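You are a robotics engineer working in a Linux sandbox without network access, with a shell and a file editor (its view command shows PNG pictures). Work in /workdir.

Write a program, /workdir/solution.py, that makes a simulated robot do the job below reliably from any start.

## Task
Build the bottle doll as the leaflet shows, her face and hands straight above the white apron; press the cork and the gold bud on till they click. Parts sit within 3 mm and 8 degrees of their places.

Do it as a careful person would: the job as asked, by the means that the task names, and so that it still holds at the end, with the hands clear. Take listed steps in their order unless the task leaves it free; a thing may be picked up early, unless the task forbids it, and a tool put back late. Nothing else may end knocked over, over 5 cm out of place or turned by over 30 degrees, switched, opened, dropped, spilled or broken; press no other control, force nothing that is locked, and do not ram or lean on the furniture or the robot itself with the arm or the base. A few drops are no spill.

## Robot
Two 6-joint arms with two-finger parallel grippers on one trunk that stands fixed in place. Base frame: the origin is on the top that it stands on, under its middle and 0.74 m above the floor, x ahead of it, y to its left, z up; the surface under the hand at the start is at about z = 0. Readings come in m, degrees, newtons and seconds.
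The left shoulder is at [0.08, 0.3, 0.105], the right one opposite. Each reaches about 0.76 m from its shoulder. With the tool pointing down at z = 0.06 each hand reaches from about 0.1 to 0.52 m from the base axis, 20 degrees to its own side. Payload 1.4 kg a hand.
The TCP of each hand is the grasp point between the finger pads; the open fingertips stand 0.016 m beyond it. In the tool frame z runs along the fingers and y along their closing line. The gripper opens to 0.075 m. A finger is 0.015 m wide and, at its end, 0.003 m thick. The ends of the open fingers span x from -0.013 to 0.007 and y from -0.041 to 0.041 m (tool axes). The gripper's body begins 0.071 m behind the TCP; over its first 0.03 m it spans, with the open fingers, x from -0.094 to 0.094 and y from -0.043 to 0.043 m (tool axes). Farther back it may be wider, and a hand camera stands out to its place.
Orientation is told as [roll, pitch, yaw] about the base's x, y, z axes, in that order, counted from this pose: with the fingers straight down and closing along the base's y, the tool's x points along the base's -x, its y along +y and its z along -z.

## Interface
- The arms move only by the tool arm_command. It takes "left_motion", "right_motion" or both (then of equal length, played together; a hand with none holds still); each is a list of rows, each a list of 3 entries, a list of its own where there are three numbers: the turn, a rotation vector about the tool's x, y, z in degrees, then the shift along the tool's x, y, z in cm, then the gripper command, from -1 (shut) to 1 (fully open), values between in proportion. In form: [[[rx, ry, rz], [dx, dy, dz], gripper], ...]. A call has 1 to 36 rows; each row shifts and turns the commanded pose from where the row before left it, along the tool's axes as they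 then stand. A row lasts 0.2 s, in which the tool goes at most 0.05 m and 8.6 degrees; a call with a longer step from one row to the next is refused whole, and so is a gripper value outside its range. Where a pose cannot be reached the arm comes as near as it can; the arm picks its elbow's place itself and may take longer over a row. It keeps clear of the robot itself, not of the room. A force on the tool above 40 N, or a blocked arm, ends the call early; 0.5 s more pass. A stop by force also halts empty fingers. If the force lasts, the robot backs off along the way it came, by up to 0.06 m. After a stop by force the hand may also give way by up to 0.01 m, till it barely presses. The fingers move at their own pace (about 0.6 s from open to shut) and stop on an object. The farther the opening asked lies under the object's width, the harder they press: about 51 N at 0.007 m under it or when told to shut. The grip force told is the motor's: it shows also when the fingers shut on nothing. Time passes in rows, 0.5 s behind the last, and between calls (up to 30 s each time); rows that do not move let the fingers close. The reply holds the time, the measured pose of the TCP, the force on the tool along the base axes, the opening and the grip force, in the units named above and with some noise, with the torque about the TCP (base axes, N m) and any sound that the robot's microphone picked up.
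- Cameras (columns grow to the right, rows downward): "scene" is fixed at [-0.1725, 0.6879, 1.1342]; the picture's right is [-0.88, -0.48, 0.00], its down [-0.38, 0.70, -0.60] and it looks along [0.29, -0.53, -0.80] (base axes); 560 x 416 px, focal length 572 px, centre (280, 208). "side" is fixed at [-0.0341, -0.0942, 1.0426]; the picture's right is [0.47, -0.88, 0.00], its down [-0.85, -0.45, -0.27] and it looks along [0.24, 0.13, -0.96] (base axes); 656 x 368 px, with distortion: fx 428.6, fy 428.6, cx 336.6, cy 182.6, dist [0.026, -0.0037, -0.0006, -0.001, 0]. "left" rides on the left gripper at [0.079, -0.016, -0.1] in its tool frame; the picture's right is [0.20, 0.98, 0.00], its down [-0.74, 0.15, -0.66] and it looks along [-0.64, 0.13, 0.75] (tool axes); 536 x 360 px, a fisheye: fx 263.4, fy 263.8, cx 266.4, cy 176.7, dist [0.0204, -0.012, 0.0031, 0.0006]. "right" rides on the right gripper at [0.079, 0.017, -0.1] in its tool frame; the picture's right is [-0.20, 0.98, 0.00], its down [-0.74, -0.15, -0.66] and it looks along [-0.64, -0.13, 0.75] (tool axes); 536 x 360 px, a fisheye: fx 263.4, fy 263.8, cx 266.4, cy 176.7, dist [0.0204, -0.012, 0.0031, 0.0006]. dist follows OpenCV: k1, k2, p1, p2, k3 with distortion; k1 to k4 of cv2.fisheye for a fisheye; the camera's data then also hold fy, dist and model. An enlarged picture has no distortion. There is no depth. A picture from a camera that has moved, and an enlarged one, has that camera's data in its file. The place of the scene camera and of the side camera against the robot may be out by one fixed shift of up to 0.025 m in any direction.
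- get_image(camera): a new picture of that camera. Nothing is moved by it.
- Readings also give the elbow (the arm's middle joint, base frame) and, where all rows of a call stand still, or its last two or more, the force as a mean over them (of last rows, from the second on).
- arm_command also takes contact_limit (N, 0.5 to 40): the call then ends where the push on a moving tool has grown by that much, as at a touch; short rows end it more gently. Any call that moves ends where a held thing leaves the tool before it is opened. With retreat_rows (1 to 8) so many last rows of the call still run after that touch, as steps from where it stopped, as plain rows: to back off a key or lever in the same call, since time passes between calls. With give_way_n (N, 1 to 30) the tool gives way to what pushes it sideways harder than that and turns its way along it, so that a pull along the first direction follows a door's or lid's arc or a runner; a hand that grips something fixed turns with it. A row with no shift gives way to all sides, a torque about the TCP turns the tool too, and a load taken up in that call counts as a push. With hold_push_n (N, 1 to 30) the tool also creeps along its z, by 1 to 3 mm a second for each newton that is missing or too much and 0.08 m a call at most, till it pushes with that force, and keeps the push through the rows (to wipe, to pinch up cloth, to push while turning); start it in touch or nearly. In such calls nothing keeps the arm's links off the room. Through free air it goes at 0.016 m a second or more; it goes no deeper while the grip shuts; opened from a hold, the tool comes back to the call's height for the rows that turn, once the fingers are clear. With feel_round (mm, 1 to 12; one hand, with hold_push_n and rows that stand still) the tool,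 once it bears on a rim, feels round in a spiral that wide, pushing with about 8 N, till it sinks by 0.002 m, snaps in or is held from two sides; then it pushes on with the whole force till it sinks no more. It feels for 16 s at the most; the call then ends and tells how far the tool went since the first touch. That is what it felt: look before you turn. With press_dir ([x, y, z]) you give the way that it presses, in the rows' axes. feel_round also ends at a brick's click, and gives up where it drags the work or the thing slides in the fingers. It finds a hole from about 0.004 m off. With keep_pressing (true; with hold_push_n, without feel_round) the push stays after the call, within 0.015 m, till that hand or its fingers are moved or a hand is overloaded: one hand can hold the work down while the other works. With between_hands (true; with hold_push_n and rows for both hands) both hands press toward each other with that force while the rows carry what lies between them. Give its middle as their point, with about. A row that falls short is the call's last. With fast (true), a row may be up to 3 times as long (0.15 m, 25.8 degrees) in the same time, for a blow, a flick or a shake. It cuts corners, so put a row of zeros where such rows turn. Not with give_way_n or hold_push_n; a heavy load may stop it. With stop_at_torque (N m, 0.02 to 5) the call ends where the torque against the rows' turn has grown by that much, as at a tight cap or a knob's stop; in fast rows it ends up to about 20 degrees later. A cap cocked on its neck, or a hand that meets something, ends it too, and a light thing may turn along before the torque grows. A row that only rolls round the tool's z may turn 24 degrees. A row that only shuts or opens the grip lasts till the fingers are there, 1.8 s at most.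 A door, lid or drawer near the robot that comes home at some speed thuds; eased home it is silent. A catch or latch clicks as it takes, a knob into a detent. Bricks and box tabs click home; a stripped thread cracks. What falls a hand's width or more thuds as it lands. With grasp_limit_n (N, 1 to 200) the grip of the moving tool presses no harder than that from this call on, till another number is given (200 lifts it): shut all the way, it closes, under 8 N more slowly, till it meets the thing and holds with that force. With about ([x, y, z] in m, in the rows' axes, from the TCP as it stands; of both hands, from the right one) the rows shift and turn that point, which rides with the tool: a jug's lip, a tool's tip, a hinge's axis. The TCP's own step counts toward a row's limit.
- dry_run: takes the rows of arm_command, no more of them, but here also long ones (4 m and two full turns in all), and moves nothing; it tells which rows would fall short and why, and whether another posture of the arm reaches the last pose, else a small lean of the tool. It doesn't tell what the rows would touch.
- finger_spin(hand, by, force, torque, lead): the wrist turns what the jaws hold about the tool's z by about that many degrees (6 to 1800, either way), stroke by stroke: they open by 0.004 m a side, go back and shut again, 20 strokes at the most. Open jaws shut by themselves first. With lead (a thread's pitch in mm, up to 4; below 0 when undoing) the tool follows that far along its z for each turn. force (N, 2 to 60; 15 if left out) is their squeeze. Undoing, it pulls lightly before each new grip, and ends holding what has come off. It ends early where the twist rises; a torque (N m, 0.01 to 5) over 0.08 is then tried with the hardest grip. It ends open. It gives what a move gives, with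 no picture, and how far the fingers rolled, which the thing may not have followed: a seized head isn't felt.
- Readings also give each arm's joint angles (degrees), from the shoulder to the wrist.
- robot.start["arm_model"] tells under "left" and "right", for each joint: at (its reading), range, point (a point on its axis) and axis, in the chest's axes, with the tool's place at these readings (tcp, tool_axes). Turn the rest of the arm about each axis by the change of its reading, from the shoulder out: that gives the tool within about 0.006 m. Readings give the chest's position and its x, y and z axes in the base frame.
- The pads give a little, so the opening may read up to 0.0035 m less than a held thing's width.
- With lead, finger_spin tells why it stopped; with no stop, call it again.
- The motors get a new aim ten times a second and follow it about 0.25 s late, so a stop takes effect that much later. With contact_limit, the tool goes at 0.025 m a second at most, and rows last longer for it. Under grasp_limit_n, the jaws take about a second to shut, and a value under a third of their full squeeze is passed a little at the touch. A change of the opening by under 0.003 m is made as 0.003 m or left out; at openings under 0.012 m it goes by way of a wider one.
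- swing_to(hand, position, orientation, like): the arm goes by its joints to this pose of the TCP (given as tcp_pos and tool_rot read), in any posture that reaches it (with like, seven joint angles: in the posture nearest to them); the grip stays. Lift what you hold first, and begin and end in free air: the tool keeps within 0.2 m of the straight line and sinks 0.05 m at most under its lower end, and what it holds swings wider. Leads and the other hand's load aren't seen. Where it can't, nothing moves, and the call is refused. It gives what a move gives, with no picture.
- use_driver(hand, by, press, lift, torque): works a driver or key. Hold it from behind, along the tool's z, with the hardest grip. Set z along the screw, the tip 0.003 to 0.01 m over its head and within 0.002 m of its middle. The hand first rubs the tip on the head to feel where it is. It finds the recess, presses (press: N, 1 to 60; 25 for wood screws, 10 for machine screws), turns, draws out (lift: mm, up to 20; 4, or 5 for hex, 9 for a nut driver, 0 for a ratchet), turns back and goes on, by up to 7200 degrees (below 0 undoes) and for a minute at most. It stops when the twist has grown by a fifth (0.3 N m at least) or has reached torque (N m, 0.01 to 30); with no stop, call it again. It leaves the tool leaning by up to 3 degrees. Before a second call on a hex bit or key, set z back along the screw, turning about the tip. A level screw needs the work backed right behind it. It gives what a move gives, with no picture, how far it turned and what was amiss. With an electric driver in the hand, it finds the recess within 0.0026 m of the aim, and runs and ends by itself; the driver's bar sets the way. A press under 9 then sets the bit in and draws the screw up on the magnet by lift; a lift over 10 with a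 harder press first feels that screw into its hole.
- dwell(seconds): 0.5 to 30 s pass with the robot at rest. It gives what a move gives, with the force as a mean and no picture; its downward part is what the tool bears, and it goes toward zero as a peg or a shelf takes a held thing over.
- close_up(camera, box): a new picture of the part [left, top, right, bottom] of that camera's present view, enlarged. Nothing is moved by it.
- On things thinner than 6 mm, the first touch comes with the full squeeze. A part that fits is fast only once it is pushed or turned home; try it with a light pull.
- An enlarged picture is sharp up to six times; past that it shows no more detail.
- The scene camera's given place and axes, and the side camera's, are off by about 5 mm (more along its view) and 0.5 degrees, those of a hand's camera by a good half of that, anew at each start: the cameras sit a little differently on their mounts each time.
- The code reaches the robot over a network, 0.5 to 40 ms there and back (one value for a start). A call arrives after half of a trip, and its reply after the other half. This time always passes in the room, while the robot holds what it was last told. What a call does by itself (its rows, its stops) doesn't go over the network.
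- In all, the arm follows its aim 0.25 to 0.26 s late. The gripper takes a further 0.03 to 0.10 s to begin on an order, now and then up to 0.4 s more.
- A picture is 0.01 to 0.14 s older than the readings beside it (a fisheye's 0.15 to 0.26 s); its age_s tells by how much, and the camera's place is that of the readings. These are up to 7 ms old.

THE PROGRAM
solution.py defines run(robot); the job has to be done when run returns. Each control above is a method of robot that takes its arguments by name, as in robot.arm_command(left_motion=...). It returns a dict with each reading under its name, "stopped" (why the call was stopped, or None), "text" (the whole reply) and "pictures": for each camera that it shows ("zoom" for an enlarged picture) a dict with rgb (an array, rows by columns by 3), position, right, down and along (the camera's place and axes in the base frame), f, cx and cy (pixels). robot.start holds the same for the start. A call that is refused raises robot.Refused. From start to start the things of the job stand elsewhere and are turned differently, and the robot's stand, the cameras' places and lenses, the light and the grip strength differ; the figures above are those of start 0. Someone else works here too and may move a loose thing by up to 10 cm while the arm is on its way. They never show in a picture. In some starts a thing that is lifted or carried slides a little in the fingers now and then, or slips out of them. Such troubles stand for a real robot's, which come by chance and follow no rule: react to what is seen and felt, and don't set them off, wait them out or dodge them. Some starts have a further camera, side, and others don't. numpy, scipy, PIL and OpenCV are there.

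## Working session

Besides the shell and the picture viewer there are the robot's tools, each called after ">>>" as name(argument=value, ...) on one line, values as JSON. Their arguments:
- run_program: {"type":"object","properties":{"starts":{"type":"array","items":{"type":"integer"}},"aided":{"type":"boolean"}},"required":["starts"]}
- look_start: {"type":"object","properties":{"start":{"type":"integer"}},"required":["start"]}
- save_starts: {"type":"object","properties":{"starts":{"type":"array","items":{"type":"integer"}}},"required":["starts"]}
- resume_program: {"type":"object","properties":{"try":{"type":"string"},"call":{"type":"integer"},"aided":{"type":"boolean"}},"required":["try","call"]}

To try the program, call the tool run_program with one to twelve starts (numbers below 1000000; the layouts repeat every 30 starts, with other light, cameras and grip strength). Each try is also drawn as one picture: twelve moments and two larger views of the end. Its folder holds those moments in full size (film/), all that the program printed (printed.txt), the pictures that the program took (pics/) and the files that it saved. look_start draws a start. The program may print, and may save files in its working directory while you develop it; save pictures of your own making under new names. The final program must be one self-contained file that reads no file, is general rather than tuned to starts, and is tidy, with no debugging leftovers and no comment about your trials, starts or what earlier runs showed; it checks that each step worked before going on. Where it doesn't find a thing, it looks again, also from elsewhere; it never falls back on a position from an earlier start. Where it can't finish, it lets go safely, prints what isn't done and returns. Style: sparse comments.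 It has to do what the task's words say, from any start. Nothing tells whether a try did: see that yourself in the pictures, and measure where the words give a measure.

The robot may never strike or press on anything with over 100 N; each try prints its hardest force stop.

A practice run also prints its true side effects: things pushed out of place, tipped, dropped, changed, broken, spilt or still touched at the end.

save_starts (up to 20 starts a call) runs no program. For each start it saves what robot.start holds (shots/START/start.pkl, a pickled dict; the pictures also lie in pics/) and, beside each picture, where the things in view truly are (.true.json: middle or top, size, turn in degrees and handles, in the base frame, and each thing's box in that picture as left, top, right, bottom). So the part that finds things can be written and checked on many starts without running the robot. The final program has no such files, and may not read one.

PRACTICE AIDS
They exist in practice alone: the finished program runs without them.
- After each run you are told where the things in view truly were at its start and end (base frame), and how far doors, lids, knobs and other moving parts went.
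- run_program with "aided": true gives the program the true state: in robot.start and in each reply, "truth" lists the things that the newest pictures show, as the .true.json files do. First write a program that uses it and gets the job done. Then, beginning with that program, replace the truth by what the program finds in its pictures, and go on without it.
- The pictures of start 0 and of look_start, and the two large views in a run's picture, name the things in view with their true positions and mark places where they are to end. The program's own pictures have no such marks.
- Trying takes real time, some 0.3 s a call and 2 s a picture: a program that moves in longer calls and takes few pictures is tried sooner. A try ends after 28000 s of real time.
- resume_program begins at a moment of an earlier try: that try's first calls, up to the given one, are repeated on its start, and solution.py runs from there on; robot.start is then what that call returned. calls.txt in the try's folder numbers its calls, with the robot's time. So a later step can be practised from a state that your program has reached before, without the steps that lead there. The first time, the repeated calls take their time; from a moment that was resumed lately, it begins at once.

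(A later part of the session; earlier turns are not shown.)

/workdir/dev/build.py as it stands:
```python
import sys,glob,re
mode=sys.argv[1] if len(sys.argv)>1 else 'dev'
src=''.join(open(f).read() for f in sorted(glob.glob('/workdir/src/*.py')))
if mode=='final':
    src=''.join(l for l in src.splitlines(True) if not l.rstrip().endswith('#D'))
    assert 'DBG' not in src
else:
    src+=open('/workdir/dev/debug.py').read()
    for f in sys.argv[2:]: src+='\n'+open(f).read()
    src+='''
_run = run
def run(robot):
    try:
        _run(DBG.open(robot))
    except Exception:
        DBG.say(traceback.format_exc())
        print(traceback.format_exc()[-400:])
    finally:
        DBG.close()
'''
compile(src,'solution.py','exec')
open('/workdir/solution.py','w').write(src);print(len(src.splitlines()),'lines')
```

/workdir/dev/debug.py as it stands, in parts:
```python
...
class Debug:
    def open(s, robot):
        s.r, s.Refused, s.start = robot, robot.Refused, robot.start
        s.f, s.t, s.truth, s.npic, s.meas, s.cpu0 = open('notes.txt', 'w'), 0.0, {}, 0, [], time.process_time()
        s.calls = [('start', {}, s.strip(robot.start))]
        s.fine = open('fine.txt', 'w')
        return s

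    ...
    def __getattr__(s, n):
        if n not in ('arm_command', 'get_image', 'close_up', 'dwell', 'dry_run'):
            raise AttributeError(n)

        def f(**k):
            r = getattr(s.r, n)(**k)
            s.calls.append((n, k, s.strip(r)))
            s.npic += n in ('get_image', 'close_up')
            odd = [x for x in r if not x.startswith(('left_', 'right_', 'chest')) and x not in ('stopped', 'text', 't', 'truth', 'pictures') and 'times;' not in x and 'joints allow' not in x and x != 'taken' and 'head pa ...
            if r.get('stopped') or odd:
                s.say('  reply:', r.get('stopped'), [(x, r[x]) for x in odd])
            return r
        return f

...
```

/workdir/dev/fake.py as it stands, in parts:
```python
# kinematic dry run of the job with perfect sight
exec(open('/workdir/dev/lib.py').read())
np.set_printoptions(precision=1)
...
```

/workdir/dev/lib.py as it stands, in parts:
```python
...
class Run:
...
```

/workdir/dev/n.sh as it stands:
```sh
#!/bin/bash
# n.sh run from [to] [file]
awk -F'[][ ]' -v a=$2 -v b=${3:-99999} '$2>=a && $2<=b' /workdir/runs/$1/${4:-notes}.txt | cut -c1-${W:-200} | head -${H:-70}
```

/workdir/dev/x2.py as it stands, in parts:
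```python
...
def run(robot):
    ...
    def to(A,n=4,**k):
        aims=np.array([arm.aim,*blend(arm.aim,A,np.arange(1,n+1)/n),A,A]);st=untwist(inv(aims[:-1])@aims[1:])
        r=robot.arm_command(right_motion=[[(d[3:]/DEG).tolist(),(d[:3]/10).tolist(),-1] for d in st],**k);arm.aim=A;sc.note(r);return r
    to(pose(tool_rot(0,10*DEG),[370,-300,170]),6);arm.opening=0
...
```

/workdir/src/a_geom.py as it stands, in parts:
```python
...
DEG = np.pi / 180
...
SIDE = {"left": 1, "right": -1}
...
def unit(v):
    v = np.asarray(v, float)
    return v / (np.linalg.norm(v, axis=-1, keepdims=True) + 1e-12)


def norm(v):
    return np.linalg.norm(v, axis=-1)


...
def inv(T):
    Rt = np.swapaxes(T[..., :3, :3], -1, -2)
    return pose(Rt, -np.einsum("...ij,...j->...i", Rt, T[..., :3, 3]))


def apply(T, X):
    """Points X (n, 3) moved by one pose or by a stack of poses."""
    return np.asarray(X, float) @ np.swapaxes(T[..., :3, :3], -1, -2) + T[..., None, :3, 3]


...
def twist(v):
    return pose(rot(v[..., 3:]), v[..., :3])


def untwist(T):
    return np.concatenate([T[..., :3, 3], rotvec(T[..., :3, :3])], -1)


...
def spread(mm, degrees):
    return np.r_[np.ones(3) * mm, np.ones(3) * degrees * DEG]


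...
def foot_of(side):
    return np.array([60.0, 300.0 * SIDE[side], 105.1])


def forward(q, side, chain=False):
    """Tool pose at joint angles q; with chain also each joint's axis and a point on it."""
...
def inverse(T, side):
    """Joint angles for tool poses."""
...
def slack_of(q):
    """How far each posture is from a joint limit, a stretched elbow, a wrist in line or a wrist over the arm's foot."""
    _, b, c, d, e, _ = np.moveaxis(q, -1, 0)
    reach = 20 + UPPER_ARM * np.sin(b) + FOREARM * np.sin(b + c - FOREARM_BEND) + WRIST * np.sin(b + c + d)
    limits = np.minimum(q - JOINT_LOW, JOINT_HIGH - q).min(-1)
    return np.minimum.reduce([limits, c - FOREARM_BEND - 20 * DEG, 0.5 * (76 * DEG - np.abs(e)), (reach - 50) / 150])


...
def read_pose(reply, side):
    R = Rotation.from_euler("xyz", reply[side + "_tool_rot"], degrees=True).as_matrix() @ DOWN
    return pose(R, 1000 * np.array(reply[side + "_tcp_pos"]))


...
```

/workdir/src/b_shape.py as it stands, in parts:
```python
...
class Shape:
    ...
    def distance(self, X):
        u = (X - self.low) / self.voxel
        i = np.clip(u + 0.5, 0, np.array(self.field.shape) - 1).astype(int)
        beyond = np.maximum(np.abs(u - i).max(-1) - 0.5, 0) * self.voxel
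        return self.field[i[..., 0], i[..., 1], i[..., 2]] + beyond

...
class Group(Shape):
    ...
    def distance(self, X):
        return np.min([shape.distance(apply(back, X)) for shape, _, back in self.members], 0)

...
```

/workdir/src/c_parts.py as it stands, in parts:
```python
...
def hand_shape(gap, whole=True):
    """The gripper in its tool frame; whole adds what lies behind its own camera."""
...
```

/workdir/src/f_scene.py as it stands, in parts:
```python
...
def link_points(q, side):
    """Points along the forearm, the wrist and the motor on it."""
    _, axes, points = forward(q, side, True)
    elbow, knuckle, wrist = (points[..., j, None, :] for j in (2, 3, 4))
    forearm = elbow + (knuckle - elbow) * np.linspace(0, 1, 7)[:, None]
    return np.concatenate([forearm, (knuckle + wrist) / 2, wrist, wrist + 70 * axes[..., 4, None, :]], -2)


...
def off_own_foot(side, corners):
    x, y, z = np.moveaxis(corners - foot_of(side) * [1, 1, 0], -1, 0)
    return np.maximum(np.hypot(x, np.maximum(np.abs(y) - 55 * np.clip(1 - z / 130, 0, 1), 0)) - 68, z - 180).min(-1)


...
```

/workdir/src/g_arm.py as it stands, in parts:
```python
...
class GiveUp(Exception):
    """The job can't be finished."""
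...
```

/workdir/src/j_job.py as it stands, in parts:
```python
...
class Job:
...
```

View /workdir/runs/021_start188/film.png

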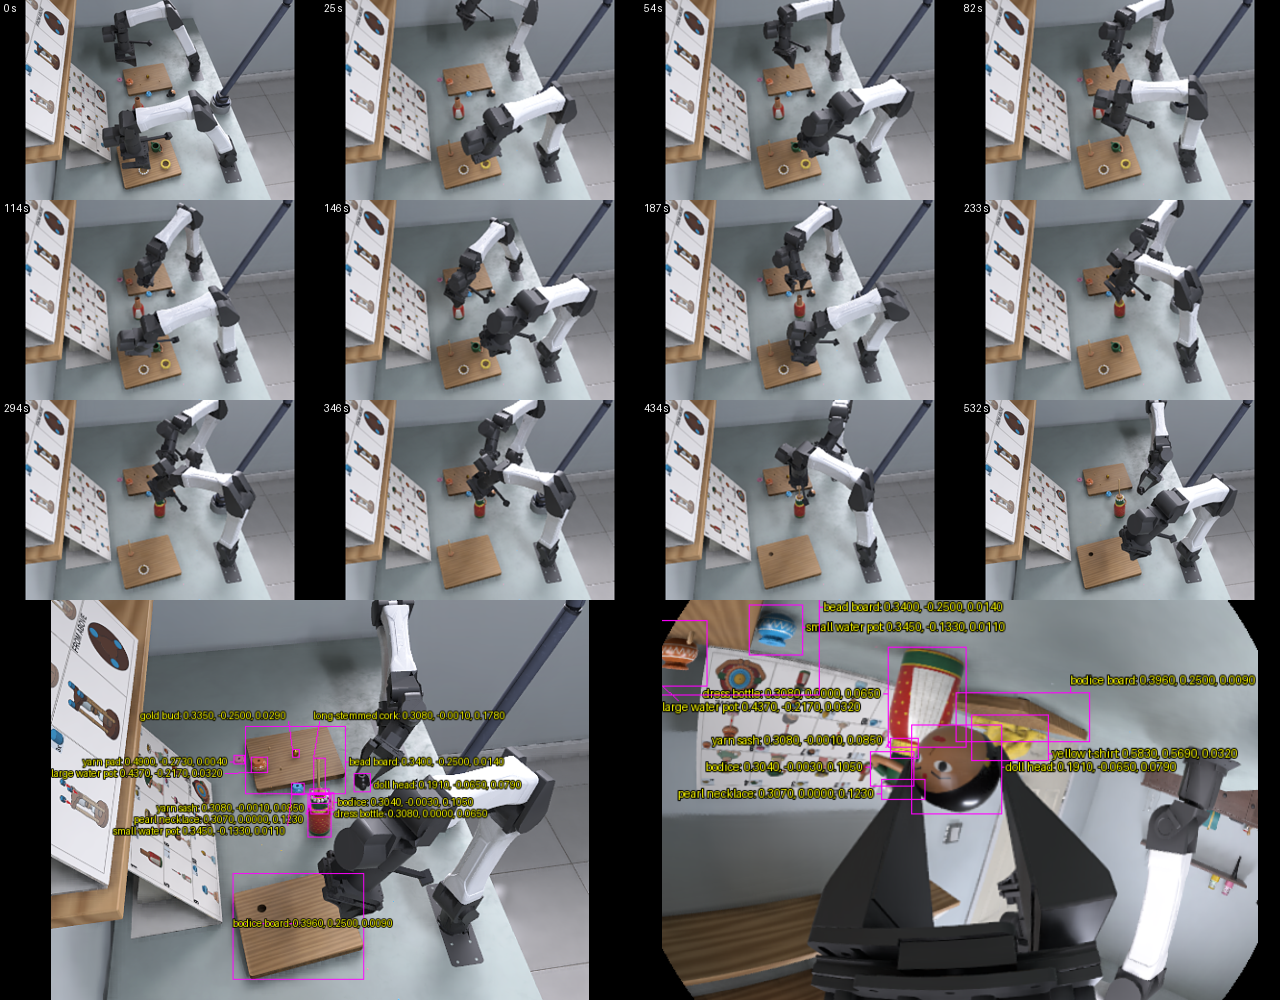

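```bash
cd /workdir && cat > /tmp/b.py <<'E'
exec(open('/workdir/dev/lib.py').read())
R=Run('runs/021_start188');C=R.calls
for i in (310,311,314,315,316): print(i,C[i][2]['text'][:520].replace('\n',' | '),'\n', np.abs(np.array([r[0]+r[1] for r in C[i][1]['right_motion']])).max(1).round(1))
T=None;last=C[0][2]
for i,(n,k,r) in enumerate(C):
    if n=='arm_command' and 'right_motion' in k:
        if T is None: T=read_pose(C[0][2],'right')
        Ts=[]
        for w,dd,g in k['right_motion']: T=T@twist(np.r_[np.array(dd)*10,np.array(w)*DEG]);Ts.append(T)
        if 304<=i<=318: print(i,len(Ts),T[:3,3].round(),(untwist(inv(read_pose(r,'right'))@T)/spread(1,1)).round(1))
E
python3 /tmp/b.py; W=200 H=16 dev/n.sh 021_start188 286 309 fine | cut -c1-170
```

```text
310 t: 502.6 | left_tcp_pos: [0.3181, 0.3859, 0.2609] | left_tool_rot: [-0.1, -37.2, 1.9] | left_contact_force: [0.5, -0.2, 1.1] | left_ft_torque: [-0.06, 0.03, -0.04] | left_finger_gap: 0.0197 | left_gripper_force: 0.0 | left_joint angles: [-23.5, -16.1, 0.0, 91.0, 69.9, 77.1, -17.5] | left_elbow: [0.0108, 0.2789, 0.3592] | right_tcp_pos: [0.1862, -0.1028, 0.04] | right_tool_rot: [-25.6, -32.5, 81.1] | right_contact_force: [0.3, 0.9, 0.6] | right_ft_torque: [0.01, 0.04, 0.04] | right_finger_gap: 0.0376 | right_gripper_force: 53.1 | right_joint ang 
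 [2.2 4.5 5.6 5.5 5.5 5.4 5.3 5.1 4.9 4.7 5.  5.4 5.8 6.1 5.  2.5 0. ]
311 t: 503.8 | left_tcp_pos: [0.3181, 0.3859, 0.2609] | left_tool_rot: [-0.1, -37.2, 2.0] | left_contact_force: [-0.1, 0.8, 0.7] | left_mean force: [0.7, -0.1, 0.75] | left_ft_torque: [-0.02, 0.01, 0.01] | left_finger_gap: 0.0197 | left_gripper_force: 0.0 | left_joint angles: [-23.5, -16.1, 0.0, 91.0, 69.9, 77.1, -17.5] | left_elbow: [0.0108, 0.2789, 0.3592] | right_tcp_pos: [0.1862, -0.1028, 0.0399] | right_tool_rot: [-25.6, -32.5, 81.1] | right_contact_force: [0.5, 1.0, -0.6] | right_mean force: [0.67, 0.39, -0.16] | right_ft_torque: [-0.02, 0. 
 [0. 0. 0.]
314 t: 511.2 | left_tcp_pos: [0.3181, 0.386, 0.2609] | left_tool_rot: [-0.1, -37.2, 2.0] | left_contact_force: [0.4, 0.6, 1.0] | left_ft_torque: [0.03, 0.03, -0.03] | left_finger_gap: 0.0197 | left_gripper_force: 0.0 | left_joint angles: [-23.5, -16.1, 0.0, 91.0, 69.9, 77.1, -17.5] | left_elbow: [0.0108, 0.2789, 0.3592] | right_tcp_pos: [0.1819, -0.0787, 0.0832] | right_tool_rot: [-36.7, -52.1, 86.3] | right_contact_force: [-0.5, 0.1, 0.4] | right_ft_torque: [-0.01, 0.01, -0.02] | right_finger_gap: 0.0376 | right_gripper_force: 52.7 | right_joint a 
 [1.6 3.3 4.1 4.2 4.2 4.3 4.3 4.4 4.4 3.5 1.8 0. ]
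315 t: 512.3 | left_tcp_pos: [0.318, 0.386, 0.2609] | left_tool_rot: [-0.1, -37.2, 2.0] | left_contact_force: [1.0, -0.2, 0.9] | left_mean force: [0.56, 0.1, 0.41] | left_ft_torque: [0.01, 0.01, 0.01] | left_finger_gap: 0.0197 | left_gripper_force: 0.0 | left_joint angles: [-23.5, -16.1, 0.0, 91.0, 69.9, 77.1, -17.5] | left_elbow: [0.0108, 0.2789, 0.3592] | right_tcp_pos: [0.1819, -0.0787, 0.0831] | right_tool_rot: [-36.7, -52.1, 86.2] | right_contact_force: [-0.2, 0.0, 0.2] | right_mean force: [-0.24, 0.38, 0.13] | right_ft_torque: [-0.01, 0.01, 
 [0. 0. 0.]
316 t: 513.4 | left_tcp_pos: [0.318, 0.386, 0.2609] | left_tool_rot: [-0.1, -37.2, 2.0] | left_contact_force: [0.1, 0.0, 0.5] | left_ft_torque: [0.0, 0.01, -0.04] | left_finger_gap: 0.0197 | left_gripper_force: 0.0 | left_joint angles: [-23.5, -16.1, 0.0, 91.0, 69.9, 77.1, -17.5] | left_elbow: [0.0108, 0.2789, 0.3592] | right_tcp_pos: [0.1819, -0.0787, 0.0831] | right_tool_rot: [-36.7, -52.1, 86.2] | right_contact_force: [0.3, -0.6, -0.2] | right_ft_torque: [0.05, -0.03, -0.02] | right_finger_gap: 0.0376 | right_gripper_force: 52.8 | right_joint an 
 [2.8 2.8 0. ]
304 3 [ 216. -117.   31.] [ 1.3 -0.8  7.1 -0.2  0.7 -0.3]
305 3 [ 216. -117.   31.] [ 0.2 -2.   4.5  0.1  0.5 -0.2]
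306 2 [ 218. -117.   35.] [ 0.1 -0.1  0.3  0.   0.1 -0.1]
307 9 [ 218. -118.   68.] [ 1.3  2.3 -2.4  0.  -0.2 -0.1]
310 17 [180. -97.  53.] [-11.1   2.9 -11.1   7.1 -13.5   1.5]
311 3 [180. -97.  53.] [-11.2   2.8 -11.1   7.1 -13.5   1.5]
312 9 [ 154. -105.  247.] [ -1.2  16.9 -51.    3.9 -14.2  -2.6]
313 7 [145. -70. 320.] [-18.8   9.7 -68.2  -2.9 -14.7   1.1]
314 12 [170. -94.  67.] [22.7  7.3 -8.2  5.5 -9.  -4.4]
315 3 [170. -94.  67.] [22.6  7.2 -8.3  5.4 -9.1 -4.4]
316 3 [ 173. -110.   36.] [56.2  7.6 -0.8  5.  -3.9 -9.9]
317 3 [ 173. -110.   36.] [56.   7.6 -0.8  5.  -3.9 -9.9]
318 3 [ 177. -129.    9.] [ 90.    4.8   3.5   4.6   1.3 -15.4]
[287 453s c116]    see p87 r head sc 0.52 n 215 pt 0.79 su 0.2 d 0.2 0.1 off[1.8 1.3 3.6] tilt 76.4/76 dyaw -26.3
[296 466s c117]    see p88 r head sc 0.05 n 251 pt 0.25 su -1.0 UNSEEN d 26.1 15.3 off[-22.2  23.5  11. ] tilt 75.0/90 dyaw 58.9
[297 466s c121] identify head [(0.44, 0.43, 90), (0.44, 0.43, 90), (0.44, 0.41, 90), (0.43, 0.39, 90), (0.43, 0.41, 89), (0.43, 0.39, 90)]
[297 466s c121]    see p89 r head sc 0.43 n 273 pt 0.89 su -2.0 d 0.0 0.0 off[ 0.8 -0.3  3.8] tilt 89.7/90 dyaw 89.8
[297 466s c121] SETBACK the head isn't as it was
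[297 466s c122] plan head right None
[300 484s c130]    see p90 r head sc 0.42 n 271 pt 0.84 su 1.7 d 1.6 1.2 off[ 0.9 -1.   2.7] tilt 90.3/90 dyaw 89.4
[302 487s c131]    see p91 r head sc 0.39 n 252 pt 0.82 su 1.4 d 0.7 0.4 off[ 1.  -1.1  2.7] tilt 90.4/90 dyaw 89.4
[304 490s c131] grasp head right open 47 off[ 1.  -1.1  2.7] tilt 90.4/90 dyaw 89.4 miss [-0.7  0.6 -3.3] lag [-4.5  1.6 -5.5] lean 39
[305 491s c131] gap 37.6
[308 495s c131]    see p92 r head sc 0.48 n 204 pt 0.81 su 2.4 d 3.3 0.1 off[ 1.9 -1.3  3.2] tilt 90.6/90 dyaw 89.3
[308 495s c131] held head [ 0.7  0.1  2.9  0.6  0.  -0.1] off[ 1.9 -1.3  3.2] tilt 90.6/90 dyaw 89.3
```

```bash
cd /workdir && cat > dev/e6.py <<'E'
def _build(self):
    rng = np.random.default_rng(int(self.scene.read["left"][2, 3] * 100)); out = []; robot = self.arms["left"].robot.r
    for k in range(700):
        side = "right" if k % 2 else "left"
        T0 = self.scene.read[side]; q0 = inverse(T0, side)
        while True:
            q = rng.uniform([-90, -75, 105, -40, -60, -110], [90, 30, 174, 87, 60, 110]) * DEG
            T = forward(q, side)
            if slack_of(q) > 0 and T[2, 3] > -10 and norm((T[:3, 3] - foot_of(side))[:2]) < 270 and np.hypot(*T[:2, 3]) > 190 and T[1, 3] * SIDE[side] > 90: break
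        mid = np.r_[q[0], q0[1:3], q[3:]]
        qs = np.vstack([np.linspace(q0, mid, 9), np.linspace(mid, q, 29)[1:]])
        Ts = forward(qs, side); Ts[0] = T0
        rows = [[(d[3:] / DEG).tolist(), (d[:3] / 10).tolist(), 1] for d in untwist(inv(Ts[:-1]) @ Ts[1:])]
        try:
            r = robot.dry_run(**{side + "_motion": rows})
        except robot.Refused as e:
            r = {"text": "REFUSED " + str(e)}
        out.append((side, qs[1:], r["text"]))
    pickle.dump(out, open("dry.pkl", "wb"))
    raise GiveUp("experiment")
Job.build = _build
Job.withdraw = lambda self: True
E
python3 dev/build.py dev dev/e6.py
```

```text
2781 lines
```

>>> run_program(starts=[8], aided=true)

```text
start 8: the program ran to its end; ended at 37 s after 700 calls; force stops 0; side effects: none; picture: runs/022_start8/film.png
truly, at the start (base frame, m): dress bottle middle [0.41, -0.004, 0.065], turned 177.0 degrees; yarn sash middle [0.326, 0.287, 0.023], turned 97.0 degrees; bodice middle [0.353, 0.203, 0.032], turned -58.0 degrees; pearl necklace middle [0.42, 0.299, 0.023], turned 97.0 degrees; doll head middle [0.231, -0.112, 0.016], turned 84.0 degrees; yarn pad middle [0.49, -0.273, 0.004], turned -128.0 degrees; large water pot middle [0.437, -0.217, 0.032], turned -81.0 degrees; small water pot middle [0.345, -0.133, 0.011], turned -134.0 degrees; long-stemmed cork middle [0.466, 0.214, 0.066], turned 97.0 degrees; gold bud middle [0.335, -0.25, 0.029], turned 95.0 degrees; bodice board middle [0.396, 0.251, 0.009], turned -83.0 degrees; bead board middle [0.34, -0.25, 0.014], turned -85.0 degrees; yellow t-shirt middle [0.583, 0.569, 0.032], its own corners (two of the hem, then the upper outer ends) [[0.504, 0.565, 0.001], [0.576, 0.573, 0.001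], [0.632, 0.471, 0.001], [0.528, 0.646, 0.001]], the middle of its top edge [0.667, 0.546, 0.005], 21% lying open; doll leaflet middle [0.657, 0.022, 0.133], turned -88.0 degrees
truly, at the end (base frame, m): dress bottle middle [0.41, -0.004, 0.065], turned 177.0 degrees; yarn sash middle [0.326, 0.287, 0.023], turned 97.0 degrees; bodice middle [0.353, 0.203, 0.032], turned -58.0 degrees; pearl necklace middle [0.42, 0.299, 0.023], turned 97.0 degrees; doll head middle [0.231, -0.112, 0.016], turned 84.0 degrees; yarn pad middle [0.49, -0.273, 0.004], turned -128.0 degrees; large water pot middle [0.437, -0.217, 0.032], turned -81.0 degrees; small water pot middle [0.345, -0.133, 0.011], turned -134.0 degrees; long-stemmed cork middle [0.466, 0.214, 0.066], turned 97.0 degrees; gold bud middle [0.335, -0.25, 0.029], turned 95.0 degrees; bodice board middle [0.396, 0.251, 0.009], turned -83.0 degrees; bead board middle [0.34, -0.25, 0.014], turned -85.0 degrees; yellow t-shirt middle [0.583, 0.569, 0.032], its own corners (two of the hem, then the upper outer ends) [[0.504, 0.565, 0.001], [0.576, 0.573, 0.001], [0.632, 0.471, 0.001], [0.528, 0.646, 0.001]], the middle of its top edge [0.667, 0.546, 0.005], 21% lying open; doll leaflet middle [0.657, 0.022, 0.133], turned -88.0 degrees
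Stopped: experiment. Not done: bottle, sash, bodice, necklace, cork, head, pad, large pot, small pot, bud
```

```bash
cd /workdir && python3 dev/build.py dev; python3 - <<'E'
import pickle,collections,re
D=pickle.load(open('/workdir/runs/022_start8/dry.pkl','rb'))
c=collections.Counter(re.sub(r'[\d.]+','N',t)[:170] for s,q,t in D)
for k,v in c.most_common(8): print(v,repr(k))
print([t for s,q,t in D if 'body' in t][:2])
E
```

```text
2758 lines
473 'every row is in reach'
15 "left hand would fall short: row N, N, N, N, N, N, N (row N: the arm would meet the robot's body; short by N m and N degrees; no clear posture reaches the last pose from h"
15 "right hand would fall short: row N, N, N, N, N, N (row N: the arm would meet the robot's body; short by N m and N degrees; no clear posture reaches the last pose from her"
13 "right hand would fall short: row N (row N: the arm would meet the robot's body; short by N m and N degrees; no clear posture reaches the last pose from here; it does with"
13 "right hand would fall short: row N, N (row N: the arm would meet the robot's body; short by N m and N degrees; no clear posture reaches the last pose from here; it does w"
10 "left hand would fall short: row N (row N: the arm would meet the robot's body; short by N m and N degrees; no clear posture reaches the last pose from here; it does with "
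9 "left hand would fall short: row N, N, N, N (row N: the arm would meet the robot's body; short by N m and N degrees; no clear posture reaches the last pose from here)"
8 "right hand would fall short: row N, N, N, N, N (row N: the arm would meet the robot's body; short by N m and N degrees; no clear posture reaches the last pose from here)"
["left hand would fall short: row 30, 31, 32, 33, 34, 35, 36 (row 30: the arm would meet the robot's body; short by 0.008 m and 0.0 degrees; no clear posture reaches the last pose from here)", "left hand would fall short: row 29, 30, 31, 32, 33, 34, 35, 36 (row 29: the arm would meet the robot's body; short by 0.012 m and 0.0 degrees; no clear posture reaches the last pose from here)"]
```

```bash
cd /workdir && cat > /tmp/b.py <<'E'
exec(open('/workdir/dev/lib.py').read())
import re
D=pickle.load(open('/workdir/runs/022_start8/dry.pkl','rb'))
Q=[];Y=[];B=[]
for side,qs,t in D:
    m=re.search(r'\(row (\d+): ([^;]*)',t)
    n=36
    if m:
        n=int(m.group(1))-1
        if 'body' in m.group(2): Q.append(qs[n]*([1]*6 if side=='right' else [-1,1,1,1,-1,-1]));Y.append(1)
    for q in qs[max(n-8,0):n]: Q.append(q*([1]*6 if side=='right' else [-1,1,1,1,-1,-1]));Y.append(0)
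Q=np.array(Q);Y=np.array(Y);pickle.dump((Q,Y),open('/tmp/qy.pkl','wb'))
h=hand_shape(40);T,ax,pts=forward(Q,'right',True);X=apply(T,h.V);o=off_own_foot('right',X)
print(Y.sum(),len(Y));print('hit',np.percentile(o[Y==1],[0,10,25,50,75,90,95,100]));print('free',np.percentile(o[Y==0],[0,1,3,10,25]))
for i in np.flatnonzero(Y)[np.argsort(-o[Y==1])][:25]:
    seg=np.linspace(pts[i,1],pts[i,2],30);d=h.distance(apply(inv(T[i]),seg))
    print((Q[i]/DEG).round(),o[i].round(),'upper',d.min().round(),d.argmin(),apply(inv(T[i]),seg)[d.argmin()].round(),'wrist-sh',norm(pts[i,3]-pts[i,1]).round(),norm(pts[i,4]-pts[i,1]).round(),'pole',np.hypot(*X[i,:,:2].T).min().round(),np.hypot(*link_points(Q[i],'right')[:,:2].T).min().round())
E
python3 /tmp/b.py
```

```text
214 5798
hit [-66.75 -38.57 -27.05 -15.34  -3.97   6.93  33.93 265.04]
free [-67.68 -28.1  -14.75   3.83  26.68]
[88. 27. 74. 84. 55. 71.] 265.0 upper 127.0 27 [  55. -237. -179.] wrist-sh 448.0 405.0 pole 31.0 70.0
[ 87.  18.  90.  70.  34. -80.] 238.0 upper 166.0 24 [ -30.  268. -215.] wrist-sh 407.0 372.0 pole 33.0 79.0
[ 84.  12.  83.  79.  49. 100.] 222.0 upper 160.0 29 [ -40. -256. -207.] wrist-sh 424.0 383.0 pole 9.0 92.0
[89. 23. 78. 80. 35. -9.] 162.0 upper 94.0 29 [ 200.   72. -215.] wrist-sh 437.0 398.0 pole 20.0 67.0
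[ 89.  23. 102.  66. -23.  88.] 161.0 upper 165.0 22 [ -56. -261. -216.] wrist-sh 369.0 331.0 pole 18.0 66.0
[ 81.  27. 108.  36.  52. -18.] 140.0 upper 124.0 8 [ 224.  160. -218.] wrist-sh 352.0 350.0 pole 27.0 108.0
[ 76.  22. 105.  47.  30.   0.] 135.0 upper 121.0 17 [ 227.   51. -254.] wrist-sh 360.0 345.0 pole 48.0 130.0
[ 78.  12.  89.  72.  50. -15.] 127.0 upper 87.0 27 [ 190.  123. -216.] wrist-sh 408.0 372.0 pole 11.0 123.0
[ 82.  26. 105.  64. -13.  35.] 117.0 upper 110.0 1 [ 215. -146.  -48.] wrist-sh 361.0 325.0 pole 43.0 104.0
[ 73.  15. 113.  46.  39.  -3.] 111.0 upper 107.0 16 [ 213.   72. -237.] wrist-sh 336.0 317.0 pole 25.0 144.0
[ 86.  22. 137.  42. -44. -26.] 44.0 upper 48.0 7 [ 154.   82. -178.] wrist-sh 247.0 221.0 pole 36.0 80.0
[ 61.  22. 123.  80.  23.  39.] 28.0 upper 71.0 11 [  79. -144.  -80.] wrist-sh 297.0 236.0 pole 88.0 199.0
[-82.  -6. 142.  60. -40. -74.] 23.0 upper 93.0 9 [ -11.  172. -148.] wrist-sh 226.0 176.0 pole 427.0 298.0
[-29. -16. 155.  46. -38. -72.] 20.0 upper 74.0 0 [ -32.  124. -131.] wrist-sh 170.0 130.0 pole 363.0 274.0
[-74. -51. 158.  48. -40. -76.] 19.0 upper 58.0 0 [ -46.  108. -133.] wrist-sh 157.0 113.0 pole 338.0 121.0
[-74.  -5. 136.  68.  -7. -78.] 13.0 upper 94.0 0 [-30. 142. -35.] wrist-sh 251.0 194.0 pole 423.0 305.0
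[ 73.  25. 128.  85. -47.  23.] 10.0 upper 17.0 7 [123.  36. -75.] wrist-sh 282.0 215.0 pole 71.0 143.0
[-60.  12. 136.  66. -15. -89.] 10.0 upper 98.0 0 [-74. 148. -43.] wrist-sh 250.0 195.0 pole 405.0 379.0
[ 54. -10. 145.  58.  39. -95.] 10.0 upper 74.0 0 [ -0. 139. -96.] wrist-sh 212.0 161.0 pole 113.0 227.0
[ 72. -58. 150.  63. -29.  99.] 9.0 upper 50.0 0 [ -17. -106.  -88.] wrist-sh 192.0 134.0 pole 112.0 199.0
[ 58.  27. 131.  83. -22. -49.] 8.0 upper 66.0 16 [  60.  153. -117.] wrist-sh 268.0 201.0 pole 145.0 208.0
[-36. -17. 142.  67. -36.  68.] 7.0 upper 47.0 4 [  54. -108.  -97.] wrist-sh 225.0 167.0 pole 312.0 266.0
[ 20. -20. 140.  79. -35. 103.] 6.0 upper 51.0 0 [  16. -101.  -49.] wrist-sh 233.0 166.0 pole 213.0 302.0
[ -86.  -27.  150.   60.   41. -103.] 5.0 upper 60.0 0 [ -16.  121. -102.] wrist-sh 194.0 140.0 pole 400.0 207.0
[-77. -34. 149.  54.   6. -56.] 5.0 upper 37.0 0 [ 37. 106. -93.] wrist-sh 199.0 152.0 pole 363.0 177.0
```

```bash
cd /workdir && cat > /tmp/fitb.py <<'E'
exec(open('/workdir/dev/lib.py').read())
from scipy.optimize import least_squares
Q,Y=pickle.load(open('/tmp/qy.pkl','rb'))
extra=np.array([[74,-29,153,21,-21,-7],[83,-41,159,9,-34,-2],[58,-50,154,3,5,7]])*DEG
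h=hand_shape(40);T,ax,pts=forward(Q,'right',True);X=apply(T,h.V);o=off_own_foot('right',X)
pole=np.minimum(np.hypot(X[...,0],X[...,1]).min(1),np.hypot(*np.moveaxis(link_points(Q,'right')[...,:2],-1,0)).min(1)-40)
keep=((pole>75)|(Y==0))&(o<70);Q,Y,T,pts,o=Q[keep],Y[keep],T[keep],pts[keep],o[keep];print(Y.sum(),len(Y))
F=foot_of('right')*[1,1,0]
def model(p,T,pts,parts=False):
    S=p[8:].reshape(-1,4);C=apply(T,S[:,:3])-F
    x,y,z=np.moveaxis(C,-1,0)
    plate=np.hypot(np.hypot(np.maximum(np.abs(x)-p[0],0),np.maximum(np.abs(y)-p[1],0)),np.maximum(z-p[2],0))-0
    post=np.hypot(np.hypot(x,y),np.maximum(z-p[3],0))-p[4]
    a=pts[:,1]-F;u=unit(pts[:,2]-pts[:,1]);s=np.clip(np.einsum('nkj,nj->nk',C-a[:,None],u),p[6],264)
    upper=norm(C-a[:,None]-s[...,None]*u[:,None])-p[5]
    D=np.stack([plate,post,upper],-1)-S[:,3,None]
    return D if parts else D.min((1,2))
best=None;rng=np.random.default_rng(int(sys.argv[1]))
for trial in range(5):
    S=np.array([[85,17,-110,30],[0,40,-80,25],[0,-40,-80,25],[-44,0,-120,45],[-44,0,-200,45],[0,0,0,25],[-20,45,-40,25],[-20,-45,-40,25],[-85,0,-80,30]],float)+rng.normal(0,8,(9,4))*(trial>0)
    p0=np.r_[40,90,20,105,50,35,0,0,S.ravel()]
    def res(p):
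        d=model(p,T,pts)
        return np.r_[np.maximum(d[Y==1]+1,0)*2,np.maximum(1-d[Y==0],0),0.02*(p-p0)]
    r=least_squares(res,p0,loss='soft_l1',f_scale=4,max_nfev=60)
    if best is None or r.cost<best.cost: best=r
p=best.x;d=model(p,T,pts);print(best.cost,p[:8].round(),p[8:].reshape(-1,4).round().tolist())
print('hit',np.percentile(d[Y==1],[0,10,50,90,95,100]),'free',np.percentile(d[Y==0],[0,.3,1,3,10]))
D=model(p,T,pts,True)[Y==1].reshape(Y.sum(),-1);print(np.bincount(D.argmin(1),minlength=27).reshape(-1,3).T)
Te,_,pe=forward(extra,'right',True);print(model(p,Te,pe))
E
OMP_NUM_THREADS=1 python3 /tmp/fitb.py 0 > /tmp/o1.txt & OMP_NUM_THREADS=1 python3 /tmp/fitb.py 1; wait; cat /tmp/o1.txt
```

```text
197 3403
635.1571359627425 [ 58. 122.  75. 106.  29.  60.  -3.   0.] [[83.0, 16.0, -115.0, 1.0], [-3.0, 47.0, -54.0, 1.0], [-0.0, -54.0, -56.0, 0.0], [-34.0, -5.0, -131.0, 12.0], [-41.0, -2.0, -219.0, 27.0], [-20.0, -18.0, -14.0, 10.0], [-18.0, 38.0, -9.0, 1.0], [-85.0, -50.0, -64.0, -0.0], [-83.0, 50.0, -67.0, 1.0]]
hit [-15.01 -10.07  -1.95  -0.21   0.54  13.51] free [-8.38 -4.12 -0.91  0.35  8.61]
[[13  8  4  0  1 17 14  1 12]
 [ 0  0  0  0  0  0  0  0  0]
 [73  9 26  6  2  1  0  6  4]]
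[-0.6  -0.6  49.65]
197 3403
647.6739745618981 [ 44. 108.  66. 104.  36.  52.  -2.  -0.] [[82.0, 17.0, -115.0, 10.0], [-5.0, 51.0, -52.0, 7.0], [2.0, -59.0, -69.0, 1.0], [-42.0, -2.0, -108.0, 28.0], [-41.0, -2.0, -201.0, 29.0], [3.0, -44.0, 13.0, 1.0], [-12.0, 39.0, 2.0, 7.0], [-83.0, -48.0, -59.0, 12.0], [-74.0, 39.0, -66.0, 22.0]]
hit [-18.16 -10.2   -4.42  -0.07   1.23   5.11] free [-7.93 -5.15 -1.68  1.69 10.27]
[[17  6  4  1  1 10 20  3 13]
 [ 1  0  1  0  0  0  0  0  0]
 [74  7 21  2  2  4  0  6  4]]
[-0.54 -7.73 56.83]
```

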